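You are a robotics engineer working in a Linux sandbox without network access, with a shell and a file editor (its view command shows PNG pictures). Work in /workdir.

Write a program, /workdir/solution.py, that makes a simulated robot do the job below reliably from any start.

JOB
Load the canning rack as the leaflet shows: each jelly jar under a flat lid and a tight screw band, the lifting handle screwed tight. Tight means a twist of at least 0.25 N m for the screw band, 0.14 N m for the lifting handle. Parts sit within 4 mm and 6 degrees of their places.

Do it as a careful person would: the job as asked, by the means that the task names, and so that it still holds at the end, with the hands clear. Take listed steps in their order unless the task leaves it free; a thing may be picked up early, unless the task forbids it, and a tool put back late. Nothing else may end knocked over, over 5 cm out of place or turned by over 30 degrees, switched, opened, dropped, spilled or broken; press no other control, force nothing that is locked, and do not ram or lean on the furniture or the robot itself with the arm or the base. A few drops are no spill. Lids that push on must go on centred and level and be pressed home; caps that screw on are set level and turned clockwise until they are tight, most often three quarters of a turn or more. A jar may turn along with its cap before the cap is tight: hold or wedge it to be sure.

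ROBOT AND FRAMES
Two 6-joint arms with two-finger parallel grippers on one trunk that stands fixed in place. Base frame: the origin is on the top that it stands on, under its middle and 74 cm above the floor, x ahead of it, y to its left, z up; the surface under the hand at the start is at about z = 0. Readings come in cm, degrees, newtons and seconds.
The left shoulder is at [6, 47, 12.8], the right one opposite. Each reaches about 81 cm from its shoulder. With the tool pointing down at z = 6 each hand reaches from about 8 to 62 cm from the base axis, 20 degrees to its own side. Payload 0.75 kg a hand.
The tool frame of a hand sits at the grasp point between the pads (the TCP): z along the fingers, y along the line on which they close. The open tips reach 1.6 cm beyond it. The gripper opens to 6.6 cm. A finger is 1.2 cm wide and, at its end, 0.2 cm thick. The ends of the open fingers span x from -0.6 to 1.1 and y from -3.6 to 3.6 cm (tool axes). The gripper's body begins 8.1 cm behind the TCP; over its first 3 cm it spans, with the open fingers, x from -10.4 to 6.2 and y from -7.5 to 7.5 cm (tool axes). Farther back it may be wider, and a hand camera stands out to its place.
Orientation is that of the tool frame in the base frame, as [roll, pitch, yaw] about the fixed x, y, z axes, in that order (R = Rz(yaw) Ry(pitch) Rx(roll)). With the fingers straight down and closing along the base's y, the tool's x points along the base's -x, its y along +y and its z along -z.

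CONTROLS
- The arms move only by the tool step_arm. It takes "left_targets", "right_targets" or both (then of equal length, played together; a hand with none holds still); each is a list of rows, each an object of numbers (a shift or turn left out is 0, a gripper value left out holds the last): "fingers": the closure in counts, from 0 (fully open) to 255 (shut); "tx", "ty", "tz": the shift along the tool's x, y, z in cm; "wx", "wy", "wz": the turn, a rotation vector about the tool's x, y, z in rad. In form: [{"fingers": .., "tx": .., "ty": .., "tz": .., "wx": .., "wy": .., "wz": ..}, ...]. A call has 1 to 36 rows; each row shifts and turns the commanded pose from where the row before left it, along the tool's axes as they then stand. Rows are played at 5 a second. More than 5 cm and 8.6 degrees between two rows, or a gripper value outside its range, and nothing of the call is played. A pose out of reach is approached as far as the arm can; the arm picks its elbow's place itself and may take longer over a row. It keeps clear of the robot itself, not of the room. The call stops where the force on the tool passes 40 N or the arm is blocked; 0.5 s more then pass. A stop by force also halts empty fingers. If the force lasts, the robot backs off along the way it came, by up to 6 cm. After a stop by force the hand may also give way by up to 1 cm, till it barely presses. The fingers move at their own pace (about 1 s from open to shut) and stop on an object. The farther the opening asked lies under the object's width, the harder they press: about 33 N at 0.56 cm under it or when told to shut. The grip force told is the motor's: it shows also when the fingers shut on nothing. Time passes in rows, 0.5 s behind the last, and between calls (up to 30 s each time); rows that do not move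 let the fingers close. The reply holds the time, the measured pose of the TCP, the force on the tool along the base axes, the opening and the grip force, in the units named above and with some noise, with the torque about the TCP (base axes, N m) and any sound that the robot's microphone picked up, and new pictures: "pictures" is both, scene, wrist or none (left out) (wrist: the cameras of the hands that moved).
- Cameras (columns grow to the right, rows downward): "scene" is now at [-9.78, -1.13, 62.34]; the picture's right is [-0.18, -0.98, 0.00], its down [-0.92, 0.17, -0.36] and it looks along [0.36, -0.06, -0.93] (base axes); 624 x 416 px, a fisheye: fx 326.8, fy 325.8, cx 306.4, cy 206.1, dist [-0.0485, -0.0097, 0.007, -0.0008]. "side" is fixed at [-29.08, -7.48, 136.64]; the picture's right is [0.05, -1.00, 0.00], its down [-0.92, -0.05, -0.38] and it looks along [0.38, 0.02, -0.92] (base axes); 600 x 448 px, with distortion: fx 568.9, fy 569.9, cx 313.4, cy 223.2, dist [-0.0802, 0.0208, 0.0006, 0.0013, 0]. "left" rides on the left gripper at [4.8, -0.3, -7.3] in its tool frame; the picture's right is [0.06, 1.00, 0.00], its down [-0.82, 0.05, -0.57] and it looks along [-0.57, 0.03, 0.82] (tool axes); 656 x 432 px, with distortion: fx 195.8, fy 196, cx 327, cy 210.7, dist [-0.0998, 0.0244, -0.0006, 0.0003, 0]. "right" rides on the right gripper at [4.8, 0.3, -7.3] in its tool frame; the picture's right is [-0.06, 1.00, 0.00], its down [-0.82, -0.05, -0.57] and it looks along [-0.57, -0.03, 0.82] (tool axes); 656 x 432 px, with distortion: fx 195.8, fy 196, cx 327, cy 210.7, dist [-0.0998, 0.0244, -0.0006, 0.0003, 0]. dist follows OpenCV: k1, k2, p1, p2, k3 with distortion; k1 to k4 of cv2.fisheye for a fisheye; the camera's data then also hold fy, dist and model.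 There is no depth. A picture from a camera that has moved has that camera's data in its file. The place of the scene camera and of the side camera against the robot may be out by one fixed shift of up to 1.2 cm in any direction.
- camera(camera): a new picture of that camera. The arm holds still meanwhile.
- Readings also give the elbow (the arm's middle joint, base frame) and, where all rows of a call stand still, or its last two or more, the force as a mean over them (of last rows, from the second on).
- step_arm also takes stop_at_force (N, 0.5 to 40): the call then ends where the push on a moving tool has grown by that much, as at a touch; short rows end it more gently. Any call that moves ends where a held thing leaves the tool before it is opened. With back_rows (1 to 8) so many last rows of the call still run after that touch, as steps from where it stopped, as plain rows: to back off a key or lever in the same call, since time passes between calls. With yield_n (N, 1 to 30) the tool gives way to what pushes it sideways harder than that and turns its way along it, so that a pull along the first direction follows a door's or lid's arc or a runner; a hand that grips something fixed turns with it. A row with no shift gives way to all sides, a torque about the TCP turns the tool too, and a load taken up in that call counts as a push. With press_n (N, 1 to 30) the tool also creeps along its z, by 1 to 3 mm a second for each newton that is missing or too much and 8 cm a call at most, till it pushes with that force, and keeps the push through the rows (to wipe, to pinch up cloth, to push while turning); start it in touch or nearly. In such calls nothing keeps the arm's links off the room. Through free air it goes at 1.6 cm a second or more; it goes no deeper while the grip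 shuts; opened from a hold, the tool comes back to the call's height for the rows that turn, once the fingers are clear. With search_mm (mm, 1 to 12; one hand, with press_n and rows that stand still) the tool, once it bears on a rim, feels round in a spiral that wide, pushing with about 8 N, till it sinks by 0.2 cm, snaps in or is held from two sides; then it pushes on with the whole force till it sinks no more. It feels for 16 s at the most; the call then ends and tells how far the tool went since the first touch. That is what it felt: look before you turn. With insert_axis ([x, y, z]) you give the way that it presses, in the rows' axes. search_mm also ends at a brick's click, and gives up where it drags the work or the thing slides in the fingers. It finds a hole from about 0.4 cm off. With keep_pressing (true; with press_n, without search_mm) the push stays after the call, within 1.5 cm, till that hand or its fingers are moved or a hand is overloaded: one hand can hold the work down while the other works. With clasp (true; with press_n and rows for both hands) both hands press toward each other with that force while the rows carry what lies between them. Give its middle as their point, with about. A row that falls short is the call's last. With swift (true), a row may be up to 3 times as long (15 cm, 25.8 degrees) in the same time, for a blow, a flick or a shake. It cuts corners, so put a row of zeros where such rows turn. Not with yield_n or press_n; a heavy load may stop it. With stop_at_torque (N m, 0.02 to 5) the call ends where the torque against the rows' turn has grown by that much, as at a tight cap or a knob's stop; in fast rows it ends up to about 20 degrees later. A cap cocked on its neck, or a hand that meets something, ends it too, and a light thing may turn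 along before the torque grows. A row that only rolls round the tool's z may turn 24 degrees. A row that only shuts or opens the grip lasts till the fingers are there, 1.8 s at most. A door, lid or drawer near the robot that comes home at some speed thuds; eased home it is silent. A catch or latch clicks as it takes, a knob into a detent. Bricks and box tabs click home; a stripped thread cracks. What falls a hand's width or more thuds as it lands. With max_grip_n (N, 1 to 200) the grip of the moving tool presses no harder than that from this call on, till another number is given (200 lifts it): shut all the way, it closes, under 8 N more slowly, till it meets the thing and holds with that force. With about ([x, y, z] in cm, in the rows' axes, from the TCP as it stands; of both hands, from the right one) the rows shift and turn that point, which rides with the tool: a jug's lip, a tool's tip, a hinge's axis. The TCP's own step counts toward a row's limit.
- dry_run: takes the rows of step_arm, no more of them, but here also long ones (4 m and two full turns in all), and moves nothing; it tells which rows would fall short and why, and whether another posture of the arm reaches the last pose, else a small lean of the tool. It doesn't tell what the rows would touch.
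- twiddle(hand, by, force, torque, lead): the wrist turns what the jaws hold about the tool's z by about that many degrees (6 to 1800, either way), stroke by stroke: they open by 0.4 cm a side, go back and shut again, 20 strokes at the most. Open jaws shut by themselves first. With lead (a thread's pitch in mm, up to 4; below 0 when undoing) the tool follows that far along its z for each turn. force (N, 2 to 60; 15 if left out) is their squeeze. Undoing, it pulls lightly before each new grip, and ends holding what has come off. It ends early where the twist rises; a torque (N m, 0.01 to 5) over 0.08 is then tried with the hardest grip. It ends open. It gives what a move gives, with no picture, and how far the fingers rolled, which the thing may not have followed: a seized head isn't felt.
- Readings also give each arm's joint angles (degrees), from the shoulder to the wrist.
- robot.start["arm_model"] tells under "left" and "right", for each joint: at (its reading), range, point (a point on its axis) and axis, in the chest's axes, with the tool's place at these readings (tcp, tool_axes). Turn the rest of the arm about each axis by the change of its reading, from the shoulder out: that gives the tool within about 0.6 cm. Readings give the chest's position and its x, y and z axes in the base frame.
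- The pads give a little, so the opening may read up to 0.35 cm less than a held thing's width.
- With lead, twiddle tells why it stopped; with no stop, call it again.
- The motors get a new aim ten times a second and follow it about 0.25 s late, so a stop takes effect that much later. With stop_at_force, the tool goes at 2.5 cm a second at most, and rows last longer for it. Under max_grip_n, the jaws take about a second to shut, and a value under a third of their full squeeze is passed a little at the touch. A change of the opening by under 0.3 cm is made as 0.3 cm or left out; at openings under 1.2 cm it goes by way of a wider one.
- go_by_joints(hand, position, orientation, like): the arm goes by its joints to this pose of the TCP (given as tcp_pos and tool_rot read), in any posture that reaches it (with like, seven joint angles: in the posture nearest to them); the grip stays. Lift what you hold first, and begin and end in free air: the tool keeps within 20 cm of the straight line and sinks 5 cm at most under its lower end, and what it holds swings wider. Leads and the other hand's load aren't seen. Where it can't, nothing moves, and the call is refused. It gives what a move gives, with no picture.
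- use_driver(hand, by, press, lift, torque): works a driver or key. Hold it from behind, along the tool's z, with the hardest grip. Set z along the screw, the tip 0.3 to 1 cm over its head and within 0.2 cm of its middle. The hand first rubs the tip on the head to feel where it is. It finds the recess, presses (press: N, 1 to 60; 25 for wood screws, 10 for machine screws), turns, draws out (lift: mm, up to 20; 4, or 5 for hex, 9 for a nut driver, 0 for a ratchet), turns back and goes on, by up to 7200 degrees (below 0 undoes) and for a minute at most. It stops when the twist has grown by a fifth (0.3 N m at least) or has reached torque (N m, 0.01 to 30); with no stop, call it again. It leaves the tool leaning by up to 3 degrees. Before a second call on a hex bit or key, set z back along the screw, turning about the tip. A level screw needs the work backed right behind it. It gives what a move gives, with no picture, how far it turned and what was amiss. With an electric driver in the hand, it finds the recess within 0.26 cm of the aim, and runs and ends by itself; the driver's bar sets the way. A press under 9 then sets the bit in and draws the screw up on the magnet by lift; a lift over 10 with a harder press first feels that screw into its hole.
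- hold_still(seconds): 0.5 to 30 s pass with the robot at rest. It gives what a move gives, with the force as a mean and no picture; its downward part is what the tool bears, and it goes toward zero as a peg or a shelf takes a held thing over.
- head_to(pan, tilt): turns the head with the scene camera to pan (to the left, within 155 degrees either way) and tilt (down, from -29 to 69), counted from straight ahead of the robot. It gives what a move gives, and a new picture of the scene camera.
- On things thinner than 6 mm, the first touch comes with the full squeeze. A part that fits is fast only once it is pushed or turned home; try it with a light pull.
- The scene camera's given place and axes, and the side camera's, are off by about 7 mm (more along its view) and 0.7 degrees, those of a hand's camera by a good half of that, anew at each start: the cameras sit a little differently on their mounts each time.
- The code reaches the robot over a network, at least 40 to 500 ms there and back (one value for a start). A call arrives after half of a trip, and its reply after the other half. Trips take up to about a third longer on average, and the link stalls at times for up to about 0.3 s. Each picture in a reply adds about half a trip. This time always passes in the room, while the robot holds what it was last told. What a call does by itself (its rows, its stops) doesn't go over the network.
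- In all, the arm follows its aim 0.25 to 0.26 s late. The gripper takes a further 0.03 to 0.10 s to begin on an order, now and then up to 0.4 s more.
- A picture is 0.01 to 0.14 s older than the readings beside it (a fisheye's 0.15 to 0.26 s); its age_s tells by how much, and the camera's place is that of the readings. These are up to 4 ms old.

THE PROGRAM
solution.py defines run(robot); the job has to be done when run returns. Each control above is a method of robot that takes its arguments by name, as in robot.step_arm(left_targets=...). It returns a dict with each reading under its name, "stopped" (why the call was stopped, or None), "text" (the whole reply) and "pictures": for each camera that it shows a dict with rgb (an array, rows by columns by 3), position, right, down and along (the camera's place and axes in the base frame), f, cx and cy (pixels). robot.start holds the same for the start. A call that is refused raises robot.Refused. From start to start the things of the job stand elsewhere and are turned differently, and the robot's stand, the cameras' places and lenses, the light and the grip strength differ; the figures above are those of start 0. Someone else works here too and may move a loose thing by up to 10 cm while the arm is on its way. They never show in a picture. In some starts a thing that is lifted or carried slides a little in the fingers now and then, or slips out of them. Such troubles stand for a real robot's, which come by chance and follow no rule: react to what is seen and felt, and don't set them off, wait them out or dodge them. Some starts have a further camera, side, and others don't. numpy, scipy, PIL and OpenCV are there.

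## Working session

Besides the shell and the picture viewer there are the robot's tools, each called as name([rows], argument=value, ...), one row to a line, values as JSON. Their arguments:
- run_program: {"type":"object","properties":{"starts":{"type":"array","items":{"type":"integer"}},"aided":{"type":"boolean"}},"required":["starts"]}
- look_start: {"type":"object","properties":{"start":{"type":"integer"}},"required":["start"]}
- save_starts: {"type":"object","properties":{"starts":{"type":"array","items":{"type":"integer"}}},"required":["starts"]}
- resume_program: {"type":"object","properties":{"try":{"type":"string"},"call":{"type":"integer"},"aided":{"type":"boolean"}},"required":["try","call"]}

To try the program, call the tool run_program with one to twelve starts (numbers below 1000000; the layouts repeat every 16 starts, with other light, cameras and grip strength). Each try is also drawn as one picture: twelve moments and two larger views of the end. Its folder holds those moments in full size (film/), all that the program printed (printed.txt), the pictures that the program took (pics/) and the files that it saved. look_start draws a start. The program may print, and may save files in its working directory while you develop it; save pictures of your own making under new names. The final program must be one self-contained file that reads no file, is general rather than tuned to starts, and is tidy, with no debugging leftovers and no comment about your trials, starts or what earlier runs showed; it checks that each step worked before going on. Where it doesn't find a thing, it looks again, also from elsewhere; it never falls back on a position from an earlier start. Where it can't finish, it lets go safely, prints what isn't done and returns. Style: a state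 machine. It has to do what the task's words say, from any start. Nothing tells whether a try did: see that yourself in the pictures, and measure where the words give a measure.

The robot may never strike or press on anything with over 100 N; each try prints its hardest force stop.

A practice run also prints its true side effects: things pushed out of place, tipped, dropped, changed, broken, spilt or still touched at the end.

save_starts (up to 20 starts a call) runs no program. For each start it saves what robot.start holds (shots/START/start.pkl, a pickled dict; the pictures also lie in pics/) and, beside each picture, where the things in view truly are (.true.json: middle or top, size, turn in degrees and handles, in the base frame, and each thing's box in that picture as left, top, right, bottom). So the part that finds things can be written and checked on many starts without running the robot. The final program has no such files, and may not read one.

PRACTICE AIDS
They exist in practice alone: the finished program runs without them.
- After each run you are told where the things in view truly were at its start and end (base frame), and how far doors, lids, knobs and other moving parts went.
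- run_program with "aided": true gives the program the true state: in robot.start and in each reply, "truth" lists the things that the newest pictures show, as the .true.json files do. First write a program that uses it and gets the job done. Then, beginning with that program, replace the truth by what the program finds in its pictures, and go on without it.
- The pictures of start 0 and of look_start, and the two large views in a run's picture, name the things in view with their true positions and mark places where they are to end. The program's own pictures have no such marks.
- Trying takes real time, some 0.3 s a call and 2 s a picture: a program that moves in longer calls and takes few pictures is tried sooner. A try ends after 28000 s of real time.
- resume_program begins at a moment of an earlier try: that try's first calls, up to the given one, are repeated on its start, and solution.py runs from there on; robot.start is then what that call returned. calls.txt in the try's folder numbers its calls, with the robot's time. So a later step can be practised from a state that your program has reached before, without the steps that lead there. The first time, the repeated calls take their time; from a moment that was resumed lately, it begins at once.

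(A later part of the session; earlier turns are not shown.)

```bash
cd /workdir; cat src/a_geometry.py src/b_calib.py
```

```text
"""Loads a canning rack: four jars, four flat lids, four screw bands, then the lifting handle.

Lengths are in cm, angles in radians unless marked with DEG. The holes of the rack serve as a
calibration target, so that each arm learns where its hand truly is; every grasp and every
placement is then aimed with the hand camera.
"""
from collections import Counter, namedtuple
from functools import cached_property, lru_cache
from itertools import chain, islice, product

import cv2
import numpy as np
from scipy import ndimage
from scipy.optimize import least_squares, linear_sum_assignment
from scipy.spatial import cKDTree
from scipy.spatial.transform import Rotation

DEG = np.pi / 180
UP = np.array([0.0, 0.0, 1.0])
CIRCLE = np.array([[np.cos(a), np.sin(a), 0.0] for a in np.arange(12) * np.pi / 6])

# The arms
UPPER_ARM, UPPER_BEND, FOREARM, HAND = np.hypot(30, 6), np.arctan2(6, 30), 30.0, 19.98
JOINT_LOW = np.array([-165, -95, 41, -160, 15, -170]) * DEG
JOINT_HIGH = np.array([165, 66, 172, 160, 121, 170]) * DEG
JOINT_PLAY = np.array([0.14, 0.90, 0.50, 0.18, 0.32, 0.10]) * DEG
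JOINT_SPRING = 260 / DEG  # of shoulder and elbow, in N cm for each radian
FULL_OPENING, TIP, PAD_X, PAD_Z = 6.6, 1.6, 0.27, 1.1

# The rack
HOLE_PITCH, PLATE_R, PLATE_Z = 1.2, 10.1, 0.7
CUP_OFFSET, CUP_R, CUP_Z = 4.6, 3.24, 2.85
STUD_Z = 3.4

# The parts: their places in the rack, their size, where the TCP stands over their underside and off
# their axis, and the width and force of the grip
Kind = namedtuple("Kind", "name places radius height grip offset width squeeze")
CUPS, STUD = (0, 1, 2, 3), 4
JAR = Kind("jar", CUPS, 2.8, 6.6, 5.3, PAD_X, 5.5, 200)
LID = Kind("lid", CUPS, 2.5, 0.45, 1.42, PAD_X, 4.85, 12)
BAND = Kind("band", CUPS, 2.85, 1.5, 2.0, 0.1, 5.55, 200)
HANDLE = Kind("handle", (STUD,), 1.5, 11.3, 10.6, 0.1, 2.85, 200)
LEAFLET_ORDER, BELOW = (JAR, LID, BAND, HANDLE), {LID: JAR, BAND: LID}
KNOB_Z, JELLY_Z = 10.15, 6.3
BOARD_Z, LID_RESTS = 0.7, (0.0, 1.5)  # a lid rests on the table or on a peg of the board

# Grips across a part that lies anyhow: height, width, and the least and most degrees between its axis and the hand
ANY_GRIPS = {JAR: ((4.0, 5.5, 0, 180), (2.2, 5.5, 120, 180)), LID: ((0.22, 4.85, 0, 180),), BAND: ((0.75, 5.55, 0, 180),),
             HANDLE: ((6.8, 0.9, 52, 124), (3.5, 0.9, 52, 124), (KNOB_Z, 2.85, 0, 25))}
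TOPPLING = (30, 45, 58, 66)  # tilts in degrees from which a lid or a band comes to lie the right way up

# The edges that the parts show: of cylinders (radius, from, to), and arcs (radius, height, near side 1 or far side -1)
PROFILES = {JAR: ([], [(2.1, 6.6, 1), (2.17, 6.0, -1)]),
            LID: ([], [(2.5, 0.3, 0)]),
            BAND: ([(2.79, 0.0, 1.45)], [(2.0, 1.5, 0)]),
            HANDLE: ([(1.48, 0.2, 0.7), (0.5, 0.7, 9.1), (1.43, 9.15, 10.98)], [])}

TIPPED_JAR = ([(2.47, 0.35, 4.6), (2.08, 4.6, 6.1)], [])

# Rings (radius, height) on which the parts show their colours
COLOURED = {JAR: ((1.6, 1.5), (1.6, 3.5), (1.4, 5.5)), LID: ((0.7, 0.25), (1.5, 0.25), (2.2, 0.25)),
            BAND: ((2.2, 1.3), (2.6, 1.3)), HANDLE: ((0.8, 9.6), (0.8, 10.6))}
LEAST_COLOUR = {JAR: 0.55, LID: 0.88, BAND: 0.4, HANDLE: 0.45}
LEAST_GUESS = {JAR: 0.25, LID: 0.55, BAND: 0.45, HANDLE: 0.3}
LEAST_EDGES = {JAR: 0.7, LID: 0.76, BAND: 0.72, HANDLE: 0.63}

# The part of the table that is searched, and how the leaflet leans: how far behind its foot, how high
TABLE_LOW, TABLE_HIGH, WALL_Y = (-9, -68), (66, 68), 69
LEAFLET_SLOPE = ((1.5, 6), (3.5, 12), (5.5, 18), (7.5, 27))

# Heights of the parts' undersides in the rack: where they first touch, and where they end
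TOUCH_Z = {JAR: PLATE_Z, LID: 7.1, BAND: 6.85, HANDLE: 2.5}
SEAT_Z = {JAR: PLATE_Z, LID: 7.1, BAND: 6.25, HANDLE: 2.0}

# Tightening a band: heights of the two grips, half the turning hand's sweep, and the twists to reach (N m)
HOLD_Z, TURN_Z, SWEEP = 4.2, 7.3, 8 * DEG
HOLDER_TWIST, TURNER_TWIST, HANDLE_TWIST = 0.33, 0.5, 0.27
LIGHT_PRESS, FIRM_PRESS = 5.0, 9.0
MAX_SWEEPS, MAX_HANDLE_STEPS = 30, 170
PATIENCE = 140  # states that may pass without progress

# Looks at the rack for calibration: how far short of it and aside, how high, turn and pitch in degrees
CALIBRATION_POSES = ((5, 0, 16, 0, 15), (2, -3, 13, 50, 15), (2, 3, 13, -50, 15), (12, 0, 12, 0, -15),
                     (0, 0, 17, 150, 0), (0, 0, 17, -150, 0), (8, 0, 20, 0, 20))


def rot_y(a):
    c, s = np.cos(a), np.sin(a)
    return np.array([[c, 0, s], [0, 1, 0], [-s, 0, c]])


def rot_z(a):
    c, s = np.cos(a), np.sin(a)
    return np.array([[c, -s, 0], [s, c, 0], [0, 0, 1]])


def from_vector(v):
    return cv2.Rodrigues(np.asarray(v, float))[0]


def to_vector(R):
    return Rotation.from_matrix(R).as_rotvec()


def unit(v):
    return v / np.linalg.norm(v, axis=-1, keepdims=True)


def wrap(a, period=2 * np.pi):
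    return (a + period / 2) % period - period / 2


def at_height(p, z):
    return np.array([p[0], p[1], z], float)


def towards(heading):
    return np.array([np.cos(heading), np.sin(heading), 0.0])


def heading_of(direction):
    return float(np.arctan2(direction[1], direction[0]))


def gap(a, b):
    """Distance between two points as seen from above."""
    return float(np.hypot(a[0] - b[0], a[1] - b[1]))


def lean(axis):
    """Angle between a direction and the vertical."""
    return float(np.arccos(np.clip(axis[2], -1, 1)))


def angle_between(R0, R1):
    return float(np.linalg.norm(to_vector(R0.T @ R1)))


def turn_onto(a, b):
    """The smallest rotation that takes direction a to direction b."""
    normal = np.cross(a, b) + [1e-12, 0, 0]
    return from_vector(unit(normal) * np.arctan2(np.linalg.norm(normal), a @ b))


def facing(heading, pitch=0.0):
    """Fingers down, the hand camera looking towards heading; a pitch below 0 points them ahead."""
    return rot_z(heading) @ rot_y(pitch) @ np.diag([-1.0, 1.0, -1.0])


def forward(q, longer=(0.0, 0.0)):
    """Tool pose for joint angles q, measured from the shoulder."""
    waist = rot_z(q[0])
    forearm = waist @ rot_y(q[1] + q[2])
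    R = forearm @ rot_z(q[3]) @ rot_y(q[4]) @ rot_z(q[5])
    elbow = (waist @ rot_y(q[1] + UPPER_BEND))[:, 2] * (UPPER_ARM + longer[0])
    return elbow + forearm[:, 2] * (FOREARM + longer[1]) + R[:, 2] * HAND, R


def inverse(p, R, longer=(0.0, 0.0)):
    """Joint angles for a tool pose measured from the shoulder; beyond reach the arm is stretched."""
    upper, fore = UPPER_ARM + longer[0], FOREARM + longer[1]
    wrist = p - R[:, 2] * HAND
    bend = np.arccos(np.clip((wrist @ wrist - upper ** 2 - fore ** 2) / (2 * upper * fore), -1, 1))
    rise = np.arctan2(np.hypot(*wrist[:2]), wrist[2]) - np.arctan2(fore * np.sin(bend), upper + fore * np.cos(bend))
    waist = np.arctan2(wrist[1], wrist[0])
    M = (rot_z(waist) @ rot_y(rise + bend)).T @ R
    return np.array([waist, rise - UPPER_BEND, bend + UPPER_BEND, np.arctan2(M[1, 2], M[0, 2]),
                     np.arccos(np.clip(M[2, 2], -1, 1)), np.arctan2(M[2, 1], -M[2, 0])])


class Thing:
    """A part: the middle of its underside, its axis, how clearly and in how many close views it was seen, and
    whether it is astray, that is, not simply upright on the table or on a peg."""

    def __init__(self, kind, p, axis=UP):
        self.kind, self.p, self.axis = kind, np.array(p, float), np.array(axis, float)
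        self.score, self.looks, self.astray = 0.0, 0, lean(self.axis) > 1 * DEG

    @property
    def middle(self):
        return self.p + self.axis * self.kind.height / 2

    def carried(self, p, R):
        """A thing given in the frame (p, R), as seen from outside."""
        return Thing(self.kind, p + R @ self.p, R @ self.axis)

    def relative(self, p, R):
        return Thing(self.kind, R.T @ (self.p - p), R.T @ self.axis)

    def moved(self, middle, axis):
        thing = posed_at(self.kind, middle, axis)
        thing.score, thing.looks = self.score, self.looks
        return thing

    def flipped(self):
        return self.moved(self.middle, -self.axis)


def posed_at(kind, middle, axis):
    return Thing(kind, middle - axis * kind.height / 2, axis)


class View:
    """A picture with its lens and the pose of its camera."""

    def __init__(self, picture):
        self.rgb = picture["rgb"].astype(np.float32)
        self.K = np.array([[picture["f"], 0, picture["cx"]],
                           [0, picture.get("fy", picture["f"]), picture["cy"]], [0, 0, 1.0]])
        self.fisheye = picture.get("model") == "fisheye"
        self.dist = np.array(picture.get("dist", np.zeros(5)), float)
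        self.p = np.array(picture["position"], float)
        u, _, vt = np.linalg.svd(np.array([picture["right"], picture["down"], picture["along"]], float).T)
        self.R = u @ vt
        self.blind = np.zeros(self.rgb.shape[:2], np.float32)
        self.screens = []

    @cached_property
    def colours(self):
        return Colours(self.rgb)

    def pixels(self, local):
        z = np.maximum(local[..., 2], 1e-2)
        x, y, k = local[..., 0] / z, local[..., 1] / z, self.dist
        r2 = x * x + y * y
        if self.fisheye:
            r = np.sqrt(r2) + 1e-12
            t = np.arctan(r)
            scale = t * (1 + t ** 2 * (k[0] + t ** 2 * (k[1] + t ** 2 * (k[2] + t ** 2 * k[3])))) / r
            u, v = x * scale, y * scale
        else:
            r2 = np.minimum(r2, 9.0)
            scale = 1 + r2 * (k[0] + r2 * (k[1] + r2 * k[4]))
            u = x * scale + 2 * k[2] * x * y + k[3] * (r2 + 2 * x * x)
            v = y * scale + k[2] * (r2 + 2 * y * y) + 2 * k[3] * x * y
        return np.stack([self.K[0, 0] * u + self.K[0, 2], self.K[1, 1] * v + self.K[1, 2]], -1)

    def project(self, points):
        return self.pixels((np.asarray(points, float) - self.p) @ self.R)

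    @staticmethod
    def sample(image, uv, outside=0):
        uv = np.clip(uv, -1e4, 1e4).astype(np.float32)
        grid = uv if uv.ndim == 3 else uv[None]
        values = cv2.remap(image, grid[..., 0], grid[..., 1], cv2.INTER_LINEAR,
                           borderMode=cv2.BORDER_CONSTANT, borderValue=outside)
        return values if uv.ndim == 3 else values[0]

    def sees(self, uv):
        return self.sample(self.blind, uv, outside=1) < 0.05

    def in_sight(self, points):
        """Which points are in the picture and not behind one of its screens, upright cylinders (x, y, radius, top)."""
        clear, rays = self.sees(self.project(points)), self.p - points
        for x, y, radius, top in self.screens:
            offset = [x, y] - points[..., :2]
            nearest = (offset * rays[..., :2]).sum(axis=-1) / ((rays[..., :2] ** 2).sum(axis=-1) + 1e-9)
            along = np.clip(nearest, 0, (top - points[..., 2]) / rays[..., 2])
            clear &= (points[..., 2] > top) | (np.linalg.norm(offset - along[..., None] * rays[..., :2], axis=-1) > radius)
        return clear

    def hide(self, points):
        """Marks what a convex body with these corners covers as blind."""
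        points = points[unit(points - self.p) @ self.R[:, 2] > 0.15]
        if len(points) > 2:
            cv2.fillConvexPoly(self.blind, cv2.convexHull(np.clip(self.project(points), -3000, 3000).astype(np.int32)), 1.0)

    def shows(self, thing):
        around = thing.middle + thing.kind.radius * np.array([[1, 0, 0], [-1, 0, 0], [0, 1, 0], [0, -1, 0]])
        return bool(np.all(self.sees(self.project(around))))


class Plan:
    """A view redrawn from above on the level plane through centre."""

    def __init__(self, view, centre, half, step):
        half = np.broadcast_to(half, 2)
        self.view, self.step, self.z = view, step, centre[2]
        self.origin = np.array(centre[:2]) - half
        x, y = np.meshgrid(*(self.origin[k] + np.arange(0, 2 * half[k], step) for k in (0, 1)), indexing="ij")
        self.xy = np.stack([x, y], -1)
        self.uv = view.project(np.dstack([x, y, np.full_like(x, self.z)]))
        self.seen = view.sees(self.uv)

    def draw(self, image):
        return self.view.sample(image, self.uv)

    def point(self, index):
        return at_height(self.origin + np.asarray(index) * self.step, self.z)


# ---------------------------------------------------------------- calibration

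def strongest_edges(view, image, uv, normals, reach, signed=True):
    """Offsets along the normals, and strengths, of the steepest rise of image near each pixel."""
    steps = np.arange(-reach - 1, reach + 1.01, 0.5)
    lines = uv[:, None] + normals[:, None] * steps[:, None]
    beside = 1.3 * normals[:, None, ::-1] * [1, -1]
    profile = sum(view.sample(image, lines + side * beside) for side in (-1, 0, 1)) / 3
    slope = ndimage.gaussian_filter1d(profile, 1.4, axis=1, order=1, mode="nearest") * 2
    if not signed:
        slope = np.linalg.norm(slope.reshape(len(uv), len(steps), -1), axis=2)
    rows = np.arange(len(uv))
    k = np.argmax(slope[:, 2:-2], axis=1) + 2
    before, peak, after = slope[rows, k - 1], slope[rows, k], slope[rows, k + 1]
    offset = steps[k] + 0.25 * (before - after) / np.minimum(before - 2 * peak + after, -1e-6)
    clear = view.sees(lines)
    valid = (peak >= before) & (peak >= after) & clear[rows, k - 2] & clear[rows, k + 2]
    return np.where(valid, offset, 0.0), np.where(valid, peak, 0.0)


def finger_edges(opening):
    """Points on the outline of the finger tips in the tool frame, and their directions."""
    points, directions = [], []
    for sign in (-1, 1):
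        y = sign * (opening / 2 + 0.09)
        near, far = np.array([0.8, y, TIP]), np.array([-0.27, y, TIP + 0.02])
        outer, inner = np.array([0.2, 0.43 * sign, -1]), np.array([-0.31, 0.075 * sign, -1])
        for start, way, span, order in ((near, outer, (0.5, 2.2), -1), (near, far - near, (0.25, 0.75), 1),
                                        (far, inner, (0.5, 2.4), 1)):
            for t in np.linspace(*span, 10):
                points.append(start + way * t)
                directions.append(way * order * sign)
    return np.array(points), np.array(directions)


def finger_solids(opening):
    """Corners of two convex pieces per finger that enclose it, in the tool frame."""
    pieces = (((-0.4, 0.95, 0.0, 0.3, 1.65), (-1.5, 1.7, 0.2, 2.2, -2.5), (-2.2, 1.0, 0.4, 2.5, -5.5)),
              ((-1.5, 1.8, 1.2, 4.5, -2.0), (-2.4, 1.9, 0.4, 5.5, -6.0)))
    return [np.array([[x, sign * (opening / 2 + y), z] for x0, x1, y0, y1, z in piece
                      for x in (x0, x1) for y in (y0, y1)]) for sign in (-1, 1) for piece in pieces]


def dark_spots(view, centre):
    """Places of the small dark spots on the plane of the rack's plate."""
    step = 0.06
    plan = Plan(view, at_height(centre, PLATE_Z), PLATE_R + 3, step)
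    grey = plan.draw(view.rgb.mean(axis=2))
    core = cv2.GaussianBlur(grey, (0, 0), 0.1 / step)
    around = np.array([np.roll(core, np.round(0.45 / step * np.array([np.cos(a), np.sin(a)])).astype(int), (0, 1))
                       for a in np.arange(12) * np.pi / 6])
    depth = around.mean(axis=0) - core
    response = cv2.GaussianBlur(grey, (0, 0), 0.3 / step) - cv2.GaussianBlur(grey, (0, 0), 0.13 / step)
    peaks = ((response == ndimage.maximum_filter(response, 9)) & (around.min(axis=0) - core > 0.55 * depth)
             & (depth > np.maximum(0.14 * core, 5)) & ndimage.binary_erosion(plan.seen, iterations=4))
    i, j = np.nonzero(peaks)
    shift = [0.5 * (a - b) / np.minimum(a - 2 * response[i, j] + b, -1e-6)
             for a, b in ((response[i - 1, j], response[i + 1, j]), (response[i, j - 1], response[i, j + 1]))]
    return plan.origin + np.c_[i + shift[0], j + shift[1]] * step


def grow_lattice(spots):
    """The spots that form a square lattice, their lattice indices and its turn."""
    tree = cKDTree(spots)
    pairs = tree.query_pairs(HOLE_PITCH * 1.2, output_type="ndarray")
    links = spots[pairs[:, 1]] - spots[pairs[:, 0]]
    links = links[np.linalg.norm(links, axis=1) > HOLE_PITCH * 0.8]
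    turn = np.angle(np.exp(4j * np.arctan2(links[:, 1], links[:, 0])).sum()) / 4
    crowd = np.array([len(near) for near in tree.query_ball_point(spots, HOLE_PITCH * 1.7)])
    affine = np.c_[spots, np.ones(len(spots))]
    best, best_index = np.zeros(len(spots), bool), spots
    for seed in np.argsort(-crowd)[:6]:
        grid = (spots - spots[seed]) @ rot_z(turn)[:2, :2] / HOLE_PITCH
        distance = np.linalg.norm(grid, axis=1)
        for radius in (1.7, 2.5, 3.5, 5, 7, 10, 14, 25, 25):
            index = np.round(grid)
            fits = (distance < radius) & (np.linalg.norm(grid - index, axis=1) < 0.25)
            if fits.sum() < 4:
                break
            H = cv2.findHomography(spots[fits], index[fits])[0] if fits.sum() >= 14 and radius > 3 else None
            if H is not None:
                grid = cv2.perspectiveTransform(spots[None], H)[0]
            else:
                grid = affine @ np.linalg.lstsq(affine[fits], index[fits], rcond=None)[0]
        fits = np.linalg.norm(grid - np.round(grid), axis=1) < 0.12
        if fits.sum() > best.sum():
            best, best_index = fits, np.round(grid)
    return spots[best], best_index[best], turn


def sight_rack(view, centre, turn):
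    """Pose of the camera in the rack's frame with its covariance, from the holes; None if unsure."""
    spots = dark_spots(view, centre)
    if len(spots) < 18:
        return None
    spots, index, found = grow_lattice(spots)
    if len(spots) < 18:
        return None
    quarters = np.round((turn - found) / (np.pi / 2))
    found += quarters * np.pi / 2
    index = np.round(index @ rot_z(quarters * np.pi / 2)[:2, :2])
    expected = np.median(index - (spots - centre[:2]) @ rot_z(found)[:2, :2] / HOLE_PITCH, axis=0)
    choices = []
    for shift in np.ndindex(9, 9):
        middle = np.floor(expected) + np.array(shift) - 3.5
        radius = np.linalg.norm(index - middle, axis=1)
        in_cup_wall = np.abs(np.linalg.norm(np.abs(index - middle) * HOLE_PITCH - CUP_OFFSET, axis=1) - CUP_R) < 0.2
        misfits = np.sum((radius > 7.9) | (radius < 1) | in_cup_wall)
        choices.append((misfits + 0.8 * np.linalg.norm(middle - expected), misfits, tuple(middle)))
    choices.sort()
    if choices[0][1] > 2 or choices[1][0] - choices[0][0] < 0.6:
        return None
    holes = np.c_[(index - choices[0][2]) * HOLE_PITCH, np.full(len(index), PLATE_Z)]
    uv = view.project(np.c_[spots, holes[:, 2]])
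    p, R = rot_z(-found) @ (view.p - at_height(centre, 0)), rot_z(-found) @ view.R

    def misses(x):
        return (view.pixels((holes - p - x[:3]) @ from_vector(x[3:]) @ R) - uv).ravel()

    fit = least_squares(misses, np.zeros(6), loss="soft_l1", f_scale=0.3)
    fit = least_squares(misses, fit.x, loss="cauchy", f_scale=0.15)
    if np.median(np.abs(fit.fun)) > 0.3:
        return None
    return p + fit.x[:3], from_vector(fit.x[3:]) @ R, 0.15 ** 2 * np.linalg.inv(fit.jac.T @ fit.jac + 1e-6 * np.eye(6))


class Calibration:
    """How the two arms, their cameras and the rack truly stand, kept up by one Kalman filter."""

    RACK = np.arange(38, 41)

    def __init__(self):
        self.x = np.zeros(41)
        self.P = np.diag(np.r_[ArmModel.SPREAD, ArmModel.SPREAD, 1.0, 1.0, 1.0] ** 2)

    @property
    def rack(self):
        return at_height(self.x[self.RACK], 0)

    @property
    def rack_turn(self):
        return self.x[self.RACK][2]

    def cup(self, number):
        return self.rack + rot_z(self.rack_turn + number * np.pi / 2) @ [CUP_OFFSET, CUP_OFFSET, PLATE_Z]

    def put_rack(self, centre):
        self.x[self.RACK[:2]] = centre[:2]
        self.P[self.RACK, :] = self.P[:, self.RACK] = 0
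        self.loosen_rack(1.5, 30 * DEG)

    def loosen_rack(self, distance, angle):
        self.P[self.RACK, self.RACK] += np.array([distance, distance, angle]) ** 2

    def estimate(self, misses, noise, involved):
        """The state and covariance that explain a measurement, and how surprising it was."""
        x = self.x
        for _ in range(3):
            r = misses(x)
            H = np.zeros((len(r), len(x)))
            H[:, involved] = np.array([misses(x + step) - r for step in np.eye(len(x))[involved] * 1e-5]).T / 1e-5
            innovation, S = H @ (x - self.x) - r, H @ self.P @ H.T + noise
            gain = np.linalg.solve(S, H @ self.P).T
            x = self.x + gain @ innovation
        P = self.P - gain @ S @ gain.T
        return x, (P + P.T) / 2, innovation @ np.linalg.solve(S, innovation)


class ArmModel:
    """One arm's part of the calibration: from joint readings to the true poses of tool and camera."""

    JOINTS, LONGER, BASE, BASE_TILT = slice(0, 6), slice(6, 8), slice(8, 11), slice(11, 13)
    MOUNT, MOUNT_TURN = slice(13, 16), slice(16, 19)
    SPREAD = np.r_[np.array([1.2, 0.6, 0.6, 2.5, 2.5, 3.5]) * DEG, 0.1, 0.1, 0.4, 0.2, 0.15, 0.2 * DEG, 0.2 * DEG,
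                   0.4, 0.4, 0.4, np.full(3, 0.3 * DEG)]

    def __init__(self, calibration, number, shoulder, mount_p, mount_R):
        self.calibration, self.own = calibration, np.arange(19) + 19 * number
        self.shoulder, self.mount_p, self.mount_R = shoulder, mount_p, mount_R

    def state(self, x=None):
        return (self.calibration.x if x is None else x)[self.own]

    def tool(self, q, x=None):
        own = self.state(x)
        p, R = forward(q + own[self.JOINTS], own[self.LONGER])
        tilt = from_vector(np.r_[own[self.BASE_TILT], 0])
        return self.shoulder + own[self.BASE] + tilt @ p, tilt @ R

    def joints(self, p, R):
        own = self.state()
        tilt = from_vector(np.r_[own[self.BASE_TILT], 0])
        return inverse(tilt.T @ (p - self.shoulder - own[self.BASE]), tilt.T @ R, own[self.LONGER]) - own[self.JOINTS]

    def mount(self, x=None):
        own = self.state(x)
        return self.mount_p + own[self.MOUNT], from_vector(own[self.MOUNT_TURN]) @ self.mount_R

    def camera(self, q, x=None):
        (p, R), (mount_p, mount_R) = self.tool(q, x), self.mount(x)
        return p + R @ mount_p, R @ mount_R

    def add_rack(self, q, sighting):
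        """Learns from the camera's pose as seen against the rack; tells whether that made sense."""
        calibration = self.calibration
        seen_p, seen_R, noise = sighting

        def misses(x):
            (p, R), rack = self.camera(q, x), x[calibration.RACK]
            back = rot_z(-rack[2])
            return np.r_[back @ (p - at_height(rack, 0)) - seen_p, to_vector(back @ R @ seen_R.T)]

        noise = noise + np.diag(np.r_[np.full(3, 0.04), np.full(3, 0.08 * DEG)] ** 2)
        involved = np.r_[self.own, calibration.RACK]
        x, P, surprise = calibration.estimate(misses, noise, involved)
        if surprise > 25:
            calibration.loosen_rack(2.0, 10 * DEG)
            x, P, surprise = calibration.estimate(misses, noise, involved)
        if surprise < 60:
            calibration.x, calibration.P = x, P
        return surprise < 60

    def add_fingers(self, views, opening):
        """Finds the camera's mount from the outline of the open fingers; tells whether it was clear."""
        calibration, view = self.calibration, views[0]
        view.blind[:] = 0
        bright = np.max([v.rgb[..., 1] for v in views], axis=0)
        image = np.minimum(bright, np.percentile(bright, 60))
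        points, directions = finger_edges(opening)

        def outline(x, along=0.0):
            p, R = self.mount(x)
            return view.pixels((points + along * directions - p) @ R)

        x = calibration.x.copy()
        normals = unit(outline(x, 0.01) - outline(x)) @ np.array([[0, 1], [-1, 0]])
        smooth = cv2.GaussianBlur(image, (0, 0), 1.5)
        trials = np.stack(np.meshgrid(*[np.arange(-1.2, 1.21, 0.1)] * 3), -1).reshape(-1, 1, 3)
        p, R = self.mount()
        moved = view.pixels((points - p - trials) @ R)
        contrast = view.sample(smooth, moved + 2 * normals) - view.sample(smooth, moved - 2 * normals)
        x[self.own[self.MOUNT]] += trials[np.argmax(contrast.sum(axis=1)), 0]
        for reach in (3, 2):
            uv = outline(x)
            offset, strength = strongest_edges(view, image, uv, normals, reach)
            good, target = strength > 0.3 * np.median(strength), uv + normals * offset[:, None]
            if good.sum() < 40:
                return False
            x, P, _ = calibration.estimate(lambda x: ((outline(x) - target) * normals).sum(axis=1)[good],
                                           0.4 ** 2 * np.eye(good.sum()), self.own[self.MOUNT.start:])
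        if np.median(np.abs(offset[good])) > 0.5:
            return False
        calibration.x, calibration.P = x, P
        return True
```

```bash
cd /workdir; cat src/c_vision.py
```

```text
# ---------------------------------------------------------------- finding the parts

def ramp(value, low, high):
    return np.clip((value - low) / (high - low), 0, 1)


class Colours:
    """How much each pixel of a picture looks like each material, judged against the green of the table."""

    def __init__(self, rgb):
        log = np.log(cv2.GaussianBlur(rgb, (0, 0), 0.7) + 4)
        tones = np.dstack([log[..., 1], log[..., 0] - log[..., 1], log[..., 2] - log[..., 1]])
        green = (tones[..., 1:].max(axis=2) < -0.03) & (tones[..., 1:].sum(axis=2) < -0.26) & (rgb[..., 1] > 50)
        light, red, blue = np.moveaxis(tones - np.median(tones[green] if green.any() else tones[0], axis=0), 2, 0)
        self.log = np.log(rgb + 25)
        grey = self.log.mean(axis=2, keepdims=True)
        self.sharp = 2 * (self.log - grey) + grey - cv2.GaussianBlur(grey, (0, 0), 1.8)[..., None]
        self.light, self.warmth = np.ascontiguousarray(light), red - blue
        self.purple = ramp(np.minimum(red, blue), 0.35, 0.55)
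        self.gold = ramp(-blue - 0.9 * np.maximum(red, 0), 0.0, 0.12) * ramp(red, 0.04, 0.14) * ramp(light, -1.9, -1.5)
        self.wood = ramp(red, 0.25, 0.35) * ramp(-blue, 0.05, 0.15) * (1 - self.gold)
        self.black = ramp(-light, 0.8, 1.4) * (1 - self.purple)
        self.metal = ramp(blue + 0.5 * red, 0.07, 0.14) * ramp(-red, -0.35, -0.25) * (1 - self.black)
        self.paper = self.metal * ramp(light, 0.0, 0.15)
        self.table = 1 - np.max([self.purple, self.gold, self.wood, self.black, self.metal], axis=0)
        self.of = {JAR: ramp(red, 0.1, 0.18) * ramp(blue, 0.06, 0.13) * ramp(-light, 0.2, 0.5), BAND: self.gold,
                   LID: 1 - self.purple - self.gold - self.wood, HANDLE: self.black}

    @cached_property
    def plain(self):
        """Where no small dark spot, like a hole of the rack, is near."""
        grey = cv2.GaussianBlur(self.log[..., 1], (0, 0), 1.6)
        xx, xy, yy = (cv2.Sobel(grey, -1, *order, scale=1 / 4) for order in ((2, 0), (1, 1), (0, 2)))
        return 1 - cv2.dilate(ramp(xx + yy - np.hypot(xx - yy, 2 * xy), 0.03, 0.06), np.ones((9, 9)))

    @cached_property
    def slopes(self):
        smooth = cv2.GaussianBlur(self.sharp, (0, 0), 0.8)
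        return [cv2.Sobel(smooth, -1, *order, scale=1 / 8) for order in ((1, 0), (0, 1))]


def ring_mean(plan, image, inner, outer):
    """The mean of an image over a ring round each point of a plan; what is unseen counts a little against it."""
    reach = int(outer / plan.step)
    radius = np.hypot(*np.mgrid[-reach:reach + 1, -reach:reach + 1]) * plan.step
    ring = ((radius >= inner) & (radius <= outer)).astype(np.float32)
    seen = plan.seen.astype(np.float32)
    total, weight = (cv2.filter2D(layer, -1, ring / ring.sum(), borderType=cv2.BORDER_CONSTANT)
                     for layer in (plan.draw(image) * seen, seen))
    return total / np.maximum(weight, 0.65)


def summits(plan, score, least):
    """The places of a plan where score is highest for some way round, the best first."""
    score = cv2.GaussianBlur(score, (0, 0), 1.0)
    found = []
    tops = np.argwhere((score == ndimage.maximum_filter(score, 9)) & (score > least))
    for index in sorted(tops, key=lambda index: -score[tuple(index)]):
        if all(gap(plan.point(index), other) > 4 for other, _ in found):
            found.append((plan.point(index), float(score[tuple(index)])))
    return found


def find_rack(view):
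    """The middle of the rack in a view of the whole table, or None."""
    plan, colours = Plan(view, np.array([32, 0, PLATE_Z]), np.array([36, 50]), 0.4), view.colours
    inside = ring_mean(plan, 1 - colours.table - colours.wood, 0, PLATE_R)
    around = ring_mean(plan, colours.table, PLATE_R + 0.6, PLATE_R + 2.2)
    found = summits(plan, inside * around * np.all(np.abs(plan.xy - [32, 0]) < [20, 33], axis=2), 0.3)
    return at_height(found[0][0], 0) if found else None


def find_scenery(view, rack):
    """Upright cylinders (x, y, radius, top) over the lid board and the leaning leaflet."""
    plan = Plan(view, np.array([35, 0, 0.0]), np.array([45, 66]), 0.5)
    wood = ndimage.binary_opening(ring_mean(plan, view.colours.wood, 0, 1.0) > 0.4, iterations=2)
    columns = [(*point, 1.5, BOARD_Z) for point in plan.xy[::3, ::3][wood[::3, ::3]]]
    white = (plan.draw(view.colours.paper) > 0.5) & (np.linalg.norm(plan.xy - rack[:2], axis=2) > PLATE_R + 0.5)
    paper = cv2.morphologyEx(white.astype(np.uint8), cv2.MORPH_CLOSE, np.ones((5, 5), np.uint8))
    paper = ndimage.binary_fill_holes(np.pad(paper, ((0, 1), (0, 0)), constant_values=1))[:-1]
    paper = cv2.morphologyEx(paper.astype(np.uint8), cv2.MORPH_OPEN, np.ones((15, 15), np.uint8))
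    foot = np.array([plan.xy[line.argmax(), k] for k, line in enumerate(paper.T) if line.any()]).reshape(-1, 2)
    foot = foot[(foot[:, 0] > 25) & (foot[:, 0] < 64) & (np.abs(foot[:, 1]) < 55)]
    if len(foot) > 30:
        slope = np.median((foot[20:, 0] - foot[:-20, 0]) / (foot[20:, 1] - foot[:-20, 1]))
        offset = np.median(foot[:, 0] - slope * foot[:, 1])
        margin = np.abs(plan.xy[..., 0] - slope * plan.xy[..., 1] - offset - 1.5) < 1.5
        runs, _ = ndimage.label(ndimage.binary_closing((white & margin).any(axis=0), iterations=2))
        along = plan.xy[0, runs == np.argmax(np.bincount(runs, runs > 0)), 1]
        for y in np.linspace(along[0], along[-1], len(along) // 4 + 2):
            columns += [(offset + slope * y + back, y - slope * back, 1.8, top) for back, top in LEAFLET_SLOPE]
    return columns


def handle_score(view, knob, axes):
    """For each axis, how well a rod and a flange stand out from the table behind a knob."""
    along = np.r_[-3.0, -2.2, 0.3, 0.6, np.arange(1.2, 8.3, 0.5)][:, None]
    width = np.where(along < 1, 1.1, 0.35)
    points = knob + axes[:, None] * (along - KNOB_Z)
    aside = unit(np.cross(axes, knob - view.p))[:, None]
    log = view.colours.log
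    left, right = (view.sample(log, view.project(points + side * aside * (width + 1.1))) for side in (-1, 1))
    middle = np.array([view.sample(log, view.project(points + side * aside * width)) for side in np.linspace(-1, 1, 5)])
    contrast = np.minimum(*(np.linalg.norm(middle - beside, axis=3) for beside in (left, right))).max(axis=0)
    uv, colours = view.project(points), view.colours
    other = view.sample(colours.purple + colours.gold + colours.wood + colours.black, uv)
    fits = ramp(contrast - 0.3 * np.linalg.norm(left - right, axis=2), 0.06, 0.25) * (1 - np.minimum(other, 1)) * view.sees(uv)
    return fits[:, 2:].mean(axis=1) - 0.25 * fits[:, :2].mean(axis=1)


def find_handle(view, centre, half):
    """Likely poses of the handle, lying or standing, each with a score."""
    found = []
    for z, axes in ((HANDLE.radius, np.array([towards(a) for a in np.arange(0, 360, 2) * DEG])),
                    (KNOB_Z, unit(np.array([[x, y, 1] for x in (-0.03, 0, 0.03) for y in (-0.03, 0, 0.03)])))):
        plan = Plan(view, at_height(centre, z), half, 0.25)
        dark = ring_mean(plan, view.colours.black, 0, 1.35) - ring_mean(plan, view.colours.black, 2.0, 2.8)
        for knob, darkness in summits(plan, dark, 0.3)[:12]:
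            scores = handle_score(view, knob, axes)
            axis = UP if z == KNOB_Z else axes[np.argmax(scores)]
            found.append((Thing(HANDLE, knob - KNOB_Z * axis, axis), float(scores.max() * np.sqrt(darkness))))
    return [(thing, score) for thing, score in found if score > 0.25]


def find_things(view, centre, half):
    """What might be parts on the table round centre, roughly placed."""
    colours, found = view.colours, find_handle(view, centre, half)
    for kind, image, heights, top, inner, outer, least in ((JAR, colours.purple, [0], JELLY_Z, 0, 2.1, 0.1),
                                                           (BAND, colours.gold, [0], 1.2, 2.05, 2.8, 0.3),
                                                           (LID, colours.metal, LID_RESTS, 0.3, 0, 2.35, 0.2)):
        for z in heights:
            plan = Plan(view, at_height(centre, z + top), half, 0.25)
            beside = colours.metal + colours.black + colours.purple if kind is LID else image
            score = ring_mean(plan, image, inner, outer) - ring_mean(plan, beside, outer + 0.5, outer + 1.3)
            if kind is BAND:
                score -= 0.5 * ring_mean(plan, image, 0, 1.0)
            if kind is LID:
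                wood = ring_mean(plan, colours.wood, 2.6, 4.5)
                score += (wood if z else 0.1 - wood) * 0.3 - 0.15 - ring_mean(plan, colours.purple, 0, 4)
            found += [(Thing(kind, at_height(point, z)), value) for point, value in summits(plan, score, least)]
    plan = Plan(view, at_height(centre, JAR.radius), half, 0.25)
    tipped = ring_mean(plan, colours.of[JAR], 0, 2.4) - 2 * ring_mean(plan, colours.of[JAR], 4.8, 5.6)
    found += [(Thing(JAR, at_height(point, 0)), 0.2 * value) for point, value in summits(plan, tipped, 0.2)]
    for thing, score in found:
        thing.score = score
    return [thing for thing, _ in found if np.all(thing.middle[:2] > TABLE_LOW) and np.all(thing.middle[:2] < TABLE_HIGH)]


def distinct(things):
    """The clearest of parts that are found in the same place."""
    kept = []
    for thing in sorted(things, key=lambda thing: -thing.score):
        if all(gap(thing.middle, other.middle) > 3.5 for other in kept):
            kept.append(thing)
    return kept


# ---------------------------------------------------------------- measuring a part

def contour(thing, eye):
    """Points on the edges that a part shows to an eye, and the directions of those edges."""
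    frame = turn_onto(UP, thing.axis)
    eye = frame.T @ (eye - thing.p)
    solids, arcs = TIPPED_JAR if thing.kind is JAR and lean(thing.axis) > 50 * DEG else PROFILES[thing.kind]
    distance, facing_eye = np.hypot(*eye[:2]), heading_of(eye)
    points, directions = [], []

    def circle(radius, z, side=0):
        angles = np.arange(0, 2 * np.pi, 0.28 / radius)
        angles = angles[side * (distance * np.cos(angles - facing_eye) - radius) >= 0]
        points.extend(radius * towards(a) + z * UP for a in angles)
        directions.extend(towards(a + np.pi / 2) for a in angles)

    for radius, low, high in solids:
        circle(radius, low, 1 if eye[2] > low else -1)
        circle(radius, high, -1 if eye[2] > high else 1)
        for side in (-1, 1) if distance > radius else ():
            edge = radius * towards(facing_eye + side * np.arccos(radius / distance))
            heights = np.arange(low + 0.2, high, min(0.3 * np.linalg.norm(eye - [0, 0, high]) / distance, 2))
            points.extend(edge + z * UP for z in heights)
            directions.extend(UP for _ in heights)
    for arc in arcs:
        circle(*arc)
    points, directions = np.array(points), np.array(directions)
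    if len(solids) > 1:
        rays = points[:, None] + unit(eye - points)[:, None] * np.outer([1, -1], np.geomspace(0.1, 12, 30)).reshape(-1, 1)
        off_axis, z = np.hypot(rays[..., 0], rays[..., 1]), rays[..., 2]
        shown = ~np.any([(off_axis < radius - 0.02) & (z > low) & (z < high) for radius, low, high in solids], axis=(0, 2))
        points, directions = points[shown], directions[shown]
    return thing.p + points @ frame.T, directions @ frame.T


class Outline:
    """The edges of a part as a view should show them."""

    def __init__(self, view, thing):
        self.view, (self.points, directions) = view, contour(thing, view.p)
        self.uv, self.shown = view.project(self.points), view.in_sight(self.points)
        self.normals = unit(view.project(self.points + 0.01 * directions) - self.uv) @ np.array([[0, 1], [-1, 0]])

    def support(self, uv):
        """How clearly the picture has edges that run the same way at these pixels."""
        view, nx, ny = self.view, self.normals[:, :1], self.normals[:, 1:]
        dx, dy = (view.sample(slope, uv) for slope in view.colours.slopes)
        excess = np.linalg.norm(dx * nx + dy * ny, axis=2) - 1.5 * np.linalg.norm(dx * ny - dy * nx, axis=2)
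        return np.tanh(np.maximum(excess, 0) / 0.025) * view.sees(uv) * self.shown

    def closeness(self):
        """For each point, how exactly it lies on an edge."""
        offset = strongest_edges(self.view, self.view.colours.sharp, self.uv, self.normals, 3, signed=False)[0]
        return self.support(self.uv[None] + self.normals * offset[:, None])[0] * np.exp(-(offset / 1.0) ** 2)

    def pull(self, reach):
        """A function that tells how far the points, once moved, lie from the edges within reach."""
        offset, strength = strongest_edges(self.view, self.view.colours.sharp, self.uv, self.normals, reach, signed=False)
        weight = np.tanh(strength / 0.025) * self.shown
        return lambda move: weight * (((self.view.project(move(self.points)) - self.uv) * self.normals).sum(axis=1) - offset)


def fit_outline(views, thing, freedoms):
    """Moves a part till its edges lie on those of the pictures, and scores how many of them do.

    Each freedom is a shift, a turn about the part's middle, and the amounts of it to try first.
    """
    shifts, turns = (np.array([freedom[k] for freedom in freedoms], float) for k in (0, 1))

    def mover(x):
        return lambda points: points + x @ shifts + (points - thing.middle) @ (from_vector(x @ turns) - np.eye(3)).T

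    def posed(x):
        return Thing(thing.kind, mover(x)(thing.p), from_vector(x @ turns) @ thing.axis)

    trials, merits = np.stack(np.meshgrid(*(freedom[2] for freedom in freedoms)), -1).reshape(-1, 1, len(freedoms)), 0
    for outline in (Outline(view, thing) for view in views):
        points = outline.points + trials @ shifts + np.cross(trials @ turns, outline.points - thing.middle)
        merits = merits + outline.support(outline.view.project(points)).sum(axis=1)
    thing = posed(trials[np.argmax(merits), 0])
    for reach in (3, 2, 1.5):
        pulls = [Outline(view, thing).pull(reach) for view in views]
        thing = posed(least_squares(lambda x: np.concatenate([x] + [pull(mover(x)) for pull in pulls]),
                                    np.zeros(len(freedoms)), loss="cauchy", f_scale=0.6).x)
    outlines, aside = [Outline(view, thing) for view in views], np.array([-1.0, 0.0, 1.0])[:, None, None]
    near = sum(outline.support(outline.uv + outline.normals * aside).max(axis=0).sum() for outline in outlines)
    shown = np.concatenate([outline.shown for outline in outlines])
    thing.score, thing.looks = near / max(shown.sum(), 0.6 * len(shown)), len(views)
    return thing


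def rings_on(thing, rings):
    """Points on rings (radius, height) round the axis of a part."""
    return thing.p + np.concatenate([radius * CIRCLE + z * UP for radius, z in rings]) @ turn_onto(UP, thing.axis).T


def mean_at(points, views, image_of):
    """The mean of an image of each view's colours over those of some points that the view shows."""
    shown = [view.sample(image_of(view.colours), view.project(points))[view.in_sight(points)] for view in views]
    return np.concatenate(shown).sum() / max(sum(map(len, shown)), 6)


def colour_share(views, thing):
    return mean_at(rings_on(thing, COLOURED[thing.kind]), views, lambda colours: colours.of[thing.kind])


def confirmed(view, thing):
    """The fitted part if enough of its edges are there and, for a lid or a band, its colour; else None."""
    coloured = thing.kind in (JAR, HANDLE) or colour_share([view], thing) > LEAST_COLOUR[thing.kind]
    return thing if thing.score > 0.6 and coloured else None


def shifted(view, thing, spread, free_height=False):
    """A part moved on its level, or also along the line of sight, onto the edges of a picture."""
    none, steps = np.zeros(3), np.arange(-spread, spread + 0.01, 0.1)
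    freedoms = [([1, 0, 0], none, steps), ([0, 1, 0], none, steps)]
    if free_height:
        ray = view.p - thing.p - thing.axis * thing.kind.height
        freedoms.append((ray / ray[2], none, [-0.6, -0.3, 0, 0.3, 0.6]))
    return fit_outline([view], thing, freedoms)


def measure(view, thing, spread=1.0, free_height=False):
    """A part on the table or in the rack, placed exactly by its edges; None if it isn't there."""
    return confirmed(view, shifted(view, thing, spread, free_height))


def locate(view, thing):
    """Measures a loose part; a lid is taken to rest at the height that suits its size and the wood round it."""
    def suits(lid):
        wood = view.sample(view.colours.wood, view.project(lid.p + (LID.radius + 0.5) * CIRCLE))
        return lid.score + 0.15 * ((wood.mean() > 0.12) == (lid.p[2] > 0))

    if thing.kind is not LID:
        return measure(view, thing, spread=2.0)
    ray = thing.p - view.p
    lids = (measure(view, Thing(LID, thing.p + ray * (z - thing.p[2]) / ray[2]), spread=2.0) for z in LID_RESTS)
    return max(filter(None, lids), key=suits, default=None)


def measure_held(view, load, p, R):
    """A part in the fingers of a hand at pose (p, R), in the tool frame; as it was unless it clearly slid."""
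    none, steps = np.zeros(3), np.arange(-0.8, 0.81, 0.1)
    freedoms = [(R[:, 0], none, steps), (R[:, 1] / 5, none, [0])]
    if load.kind is not LID:
        freedoms += [(R[:, 2], none, steps[::2]), (none, R[:, 1] / 5, steps[::2]), (none, R[:, 0] / 50, [0])]
    found = confirmed(view, fit_outline([view], load.carried(p, R), freedoms))
    if found is None:
        return load
    found = found.relative(p, R)
    tilted = load.kind is HANDLE or load.kind is JAR and found.axis @ load.axis < np.cos(3 * DEG)
    axis = unit(found.axis * [1, 0, 1]) if tilted else load.axis
    shift = found.p + found.axis * load.kind.height - load.p - axis * load.kind.height
    return Thing(load.kind, load.p + shift * [1, 0, 1] * ((np.abs(shift) > 0.17) | tilted), axis)


# ---------------------------------------------------------------- a part that lies anyhow

def directions(count):
    """Directions spread evenly over the sphere, from straight up to straight down."""
    z, turn = np.linspace(1, -1, count), np.arange(count) * np.pi * (3 - np.sqrt(5))
    return np.c_[np.sqrt(1 - z * z) * np.cos(turn), np.sqrt(1 - z * z) * np.sin(turn), z]


def gather(views, kind, points, tangents):
    """What several views show at points in space: edges along each of the tangents, and the colour of a kind."""
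    edges, colour, count = np.zeros((len(tangents), *points.shape[:2]), np.float32), 0, 0
    for view in views:
        dx, dy = view.colours.slopes
        xx, xy, yy = (cv2.GaussianBlur((a * b).sum(axis=2), (0, 0), 1.0) for a, b in ((dx, dx), (dx, dy), (dy, dy)))
        uv, shown = view.project(points), view.in_sight(points)
        even, odd = view.sample(xx - yy, uv), view.sample(2 * xy, uv)
        turn, strength = np.arctan2(odd, even) / 2, np.tanh(np.hypot(even, odd) ** 0.5 / 0.03) * shown
        across = np.stack([np.cos(turn), np.sin(turn)], -1)
        normals = np.stack([((view.project(points + step) - uv) * across).sum(axis=2) for step in 0.01 * np.eye(3)], -1)
        slant = np.tensordot(tangents.astype(np.float32), unit(normals + 1e-9).astype(np.float32), (1, 2))
        edges += strength * np.maximum(1 - slant * slant * 6, 0)
        image = view.colours.of[kind] * (view.colours.plain if kind is LID else 1)
        colour, count = colour + view.sample(image, uv) * shown, count + shown
    count = count.astype(np.float32)
    return (edges + 0.3) / (count + 1), (colour + 0.5) / (count + 1)


def rough_poses(views, kind, centre):
    """The poses round centre in which the edges and the colour of a kind suit the views best."""
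    step, margin = 0.3, int(np.hypot(kind.radius, kind.height / 2) / 0.3) + 2
    size, tangents = np.array([50, 50, 36]), directions(120)[:60]
    origin = at_height(centre, 0) - step * np.array([25, 25, 0])
    index = np.stack(np.meshgrid(*(np.arange(-margin * (k < 2), size[k] + margin) for k in range(3)), indexing="ij"), -1)
    edges, colour = gather(views, kind, (origin + step * index).reshape(len(index), -1, 3), tangents)
    layers = np.pad(np.r_[edges, [colour]].reshape(-1, *index.shape[:3]), ((0, 0), (0, 0), (0, 0), (margin, 0)))
    best, best_axis = np.zeros(size), np.zeros((*size, 3))

    def summed(points, numbers):
        corners = np.round(points / step).astype(int) + margin
        return sum(layers[n, i:i + size[0], j:j + size[1], k:k + size[2]] for n, (i, j, k) in zip(numbers, corners)) / len(corners)

    for axis in directions(400)[:200 if kind is LID else 400]:
        thing = posed_at(kind, np.zeros(3), axis)
        points, ways = (values[::2] for values in contour(thing, 20 * UP))
        rings = rings_on(thing, COLOURED[kind])[::2]
        score = summed(points, np.abs(ways @ tangents.T).argmax(axis=1)) * (0.3 + summed(rings, [-1] * len(rings)))
        score[..., :max(int(-outline_of(thing)[:, 2].min() / step - 1.5), 0)] = 0
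        best_axis[score > best], best = axis, np.maximum(best, score)
    tops = []
    for top in sorted(np.argwhere(best == ndimage.maximum_filter(best, 5)), key=lambda top: -best[tuple(top)])[:40]:
        if sum(np.linalg.norm(top - other) * step < 3 for other in tops) < 2:
            tops.append(top)
    return [posed_at(kind, origin + step * top, best_axis[tuple(top)]) for top in tops[:8]]


def shows_underside(views, lid):
    """Whether a lid shows its underside, which is evenly lit, and cream within a rim of metal."""
    disc, rim = (mean_at(rings_on(lid, [(radius, 0.3)]), views, lambda colours: colours.warmth) for radius in (1.75, 2.3))
    points = rings_on(lid, [(radius, 0.3) for radius in (0.5, 1.1, 1.7)])
    lights = [view.sample(view.colours.light, view.project(points))[view.in_sight(points)] for view in views]
    return disc - rim - 0.6 * np.median([light.std() for light in lights if len(light) > 15] or [1]) > -0.023


def merit(views, thing):
    """How well a fitted part explains the views; this also tells its two ends apart."""
    outlines = [Outline(view, thing) for view in views]
    closeness = sum(outline.closeness().sum() for outline in outlines) / max(sum(outline.shown.sum() for outline in outlines), 1)
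    hole = mean_at(rings_on(thing, [(1.7, 1.45)]), views, lambda colours: colours.gold) if thing.kind is BAND else 0
    return closeness + 0.3 * (thing.score + colour_share(views, thing) - hole)


def find_anyhow(views, kind, centre, leniency):
    """The parts of a kind that several views show near centre, however they lie."""
    fits, none = [], np.zeros(3)
    for guess in rough_poses(views, kind, centre):
        ways = turn_onto(UP, guess.axis).T
        freedoms = [(way, none, [-0.2, 0, 0.2]) for way in ways] + [(none, way / 3, [-0.3, 0, 0.3]) for way in ways[:2]]
        fits += [fit_outline(views, thing, freedoms) for thing in [guess] + [guess.flipped()] * (kind is not LID)]
    found = []
    for thing in sorted(fits, key=lambda thing: -merit(views, thing)):
        plain = kind is not LID or mean_at(rings_on(thing, COLOURED[LID]), views, lambda colours: colours.plain) > 0.75
        clear = thing.score > LEAST_EDGES[kind] - leniency and colour_share(views, thing) > LEAST_COLOUR[kind] and plain
        if clear and all(np.linalg.norm(thing.middle - other.middle) > 3 for other in found):
            found.append(thing.flipped() if kind is LID and shows_underside(views, thing) else thing)
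    return found
```

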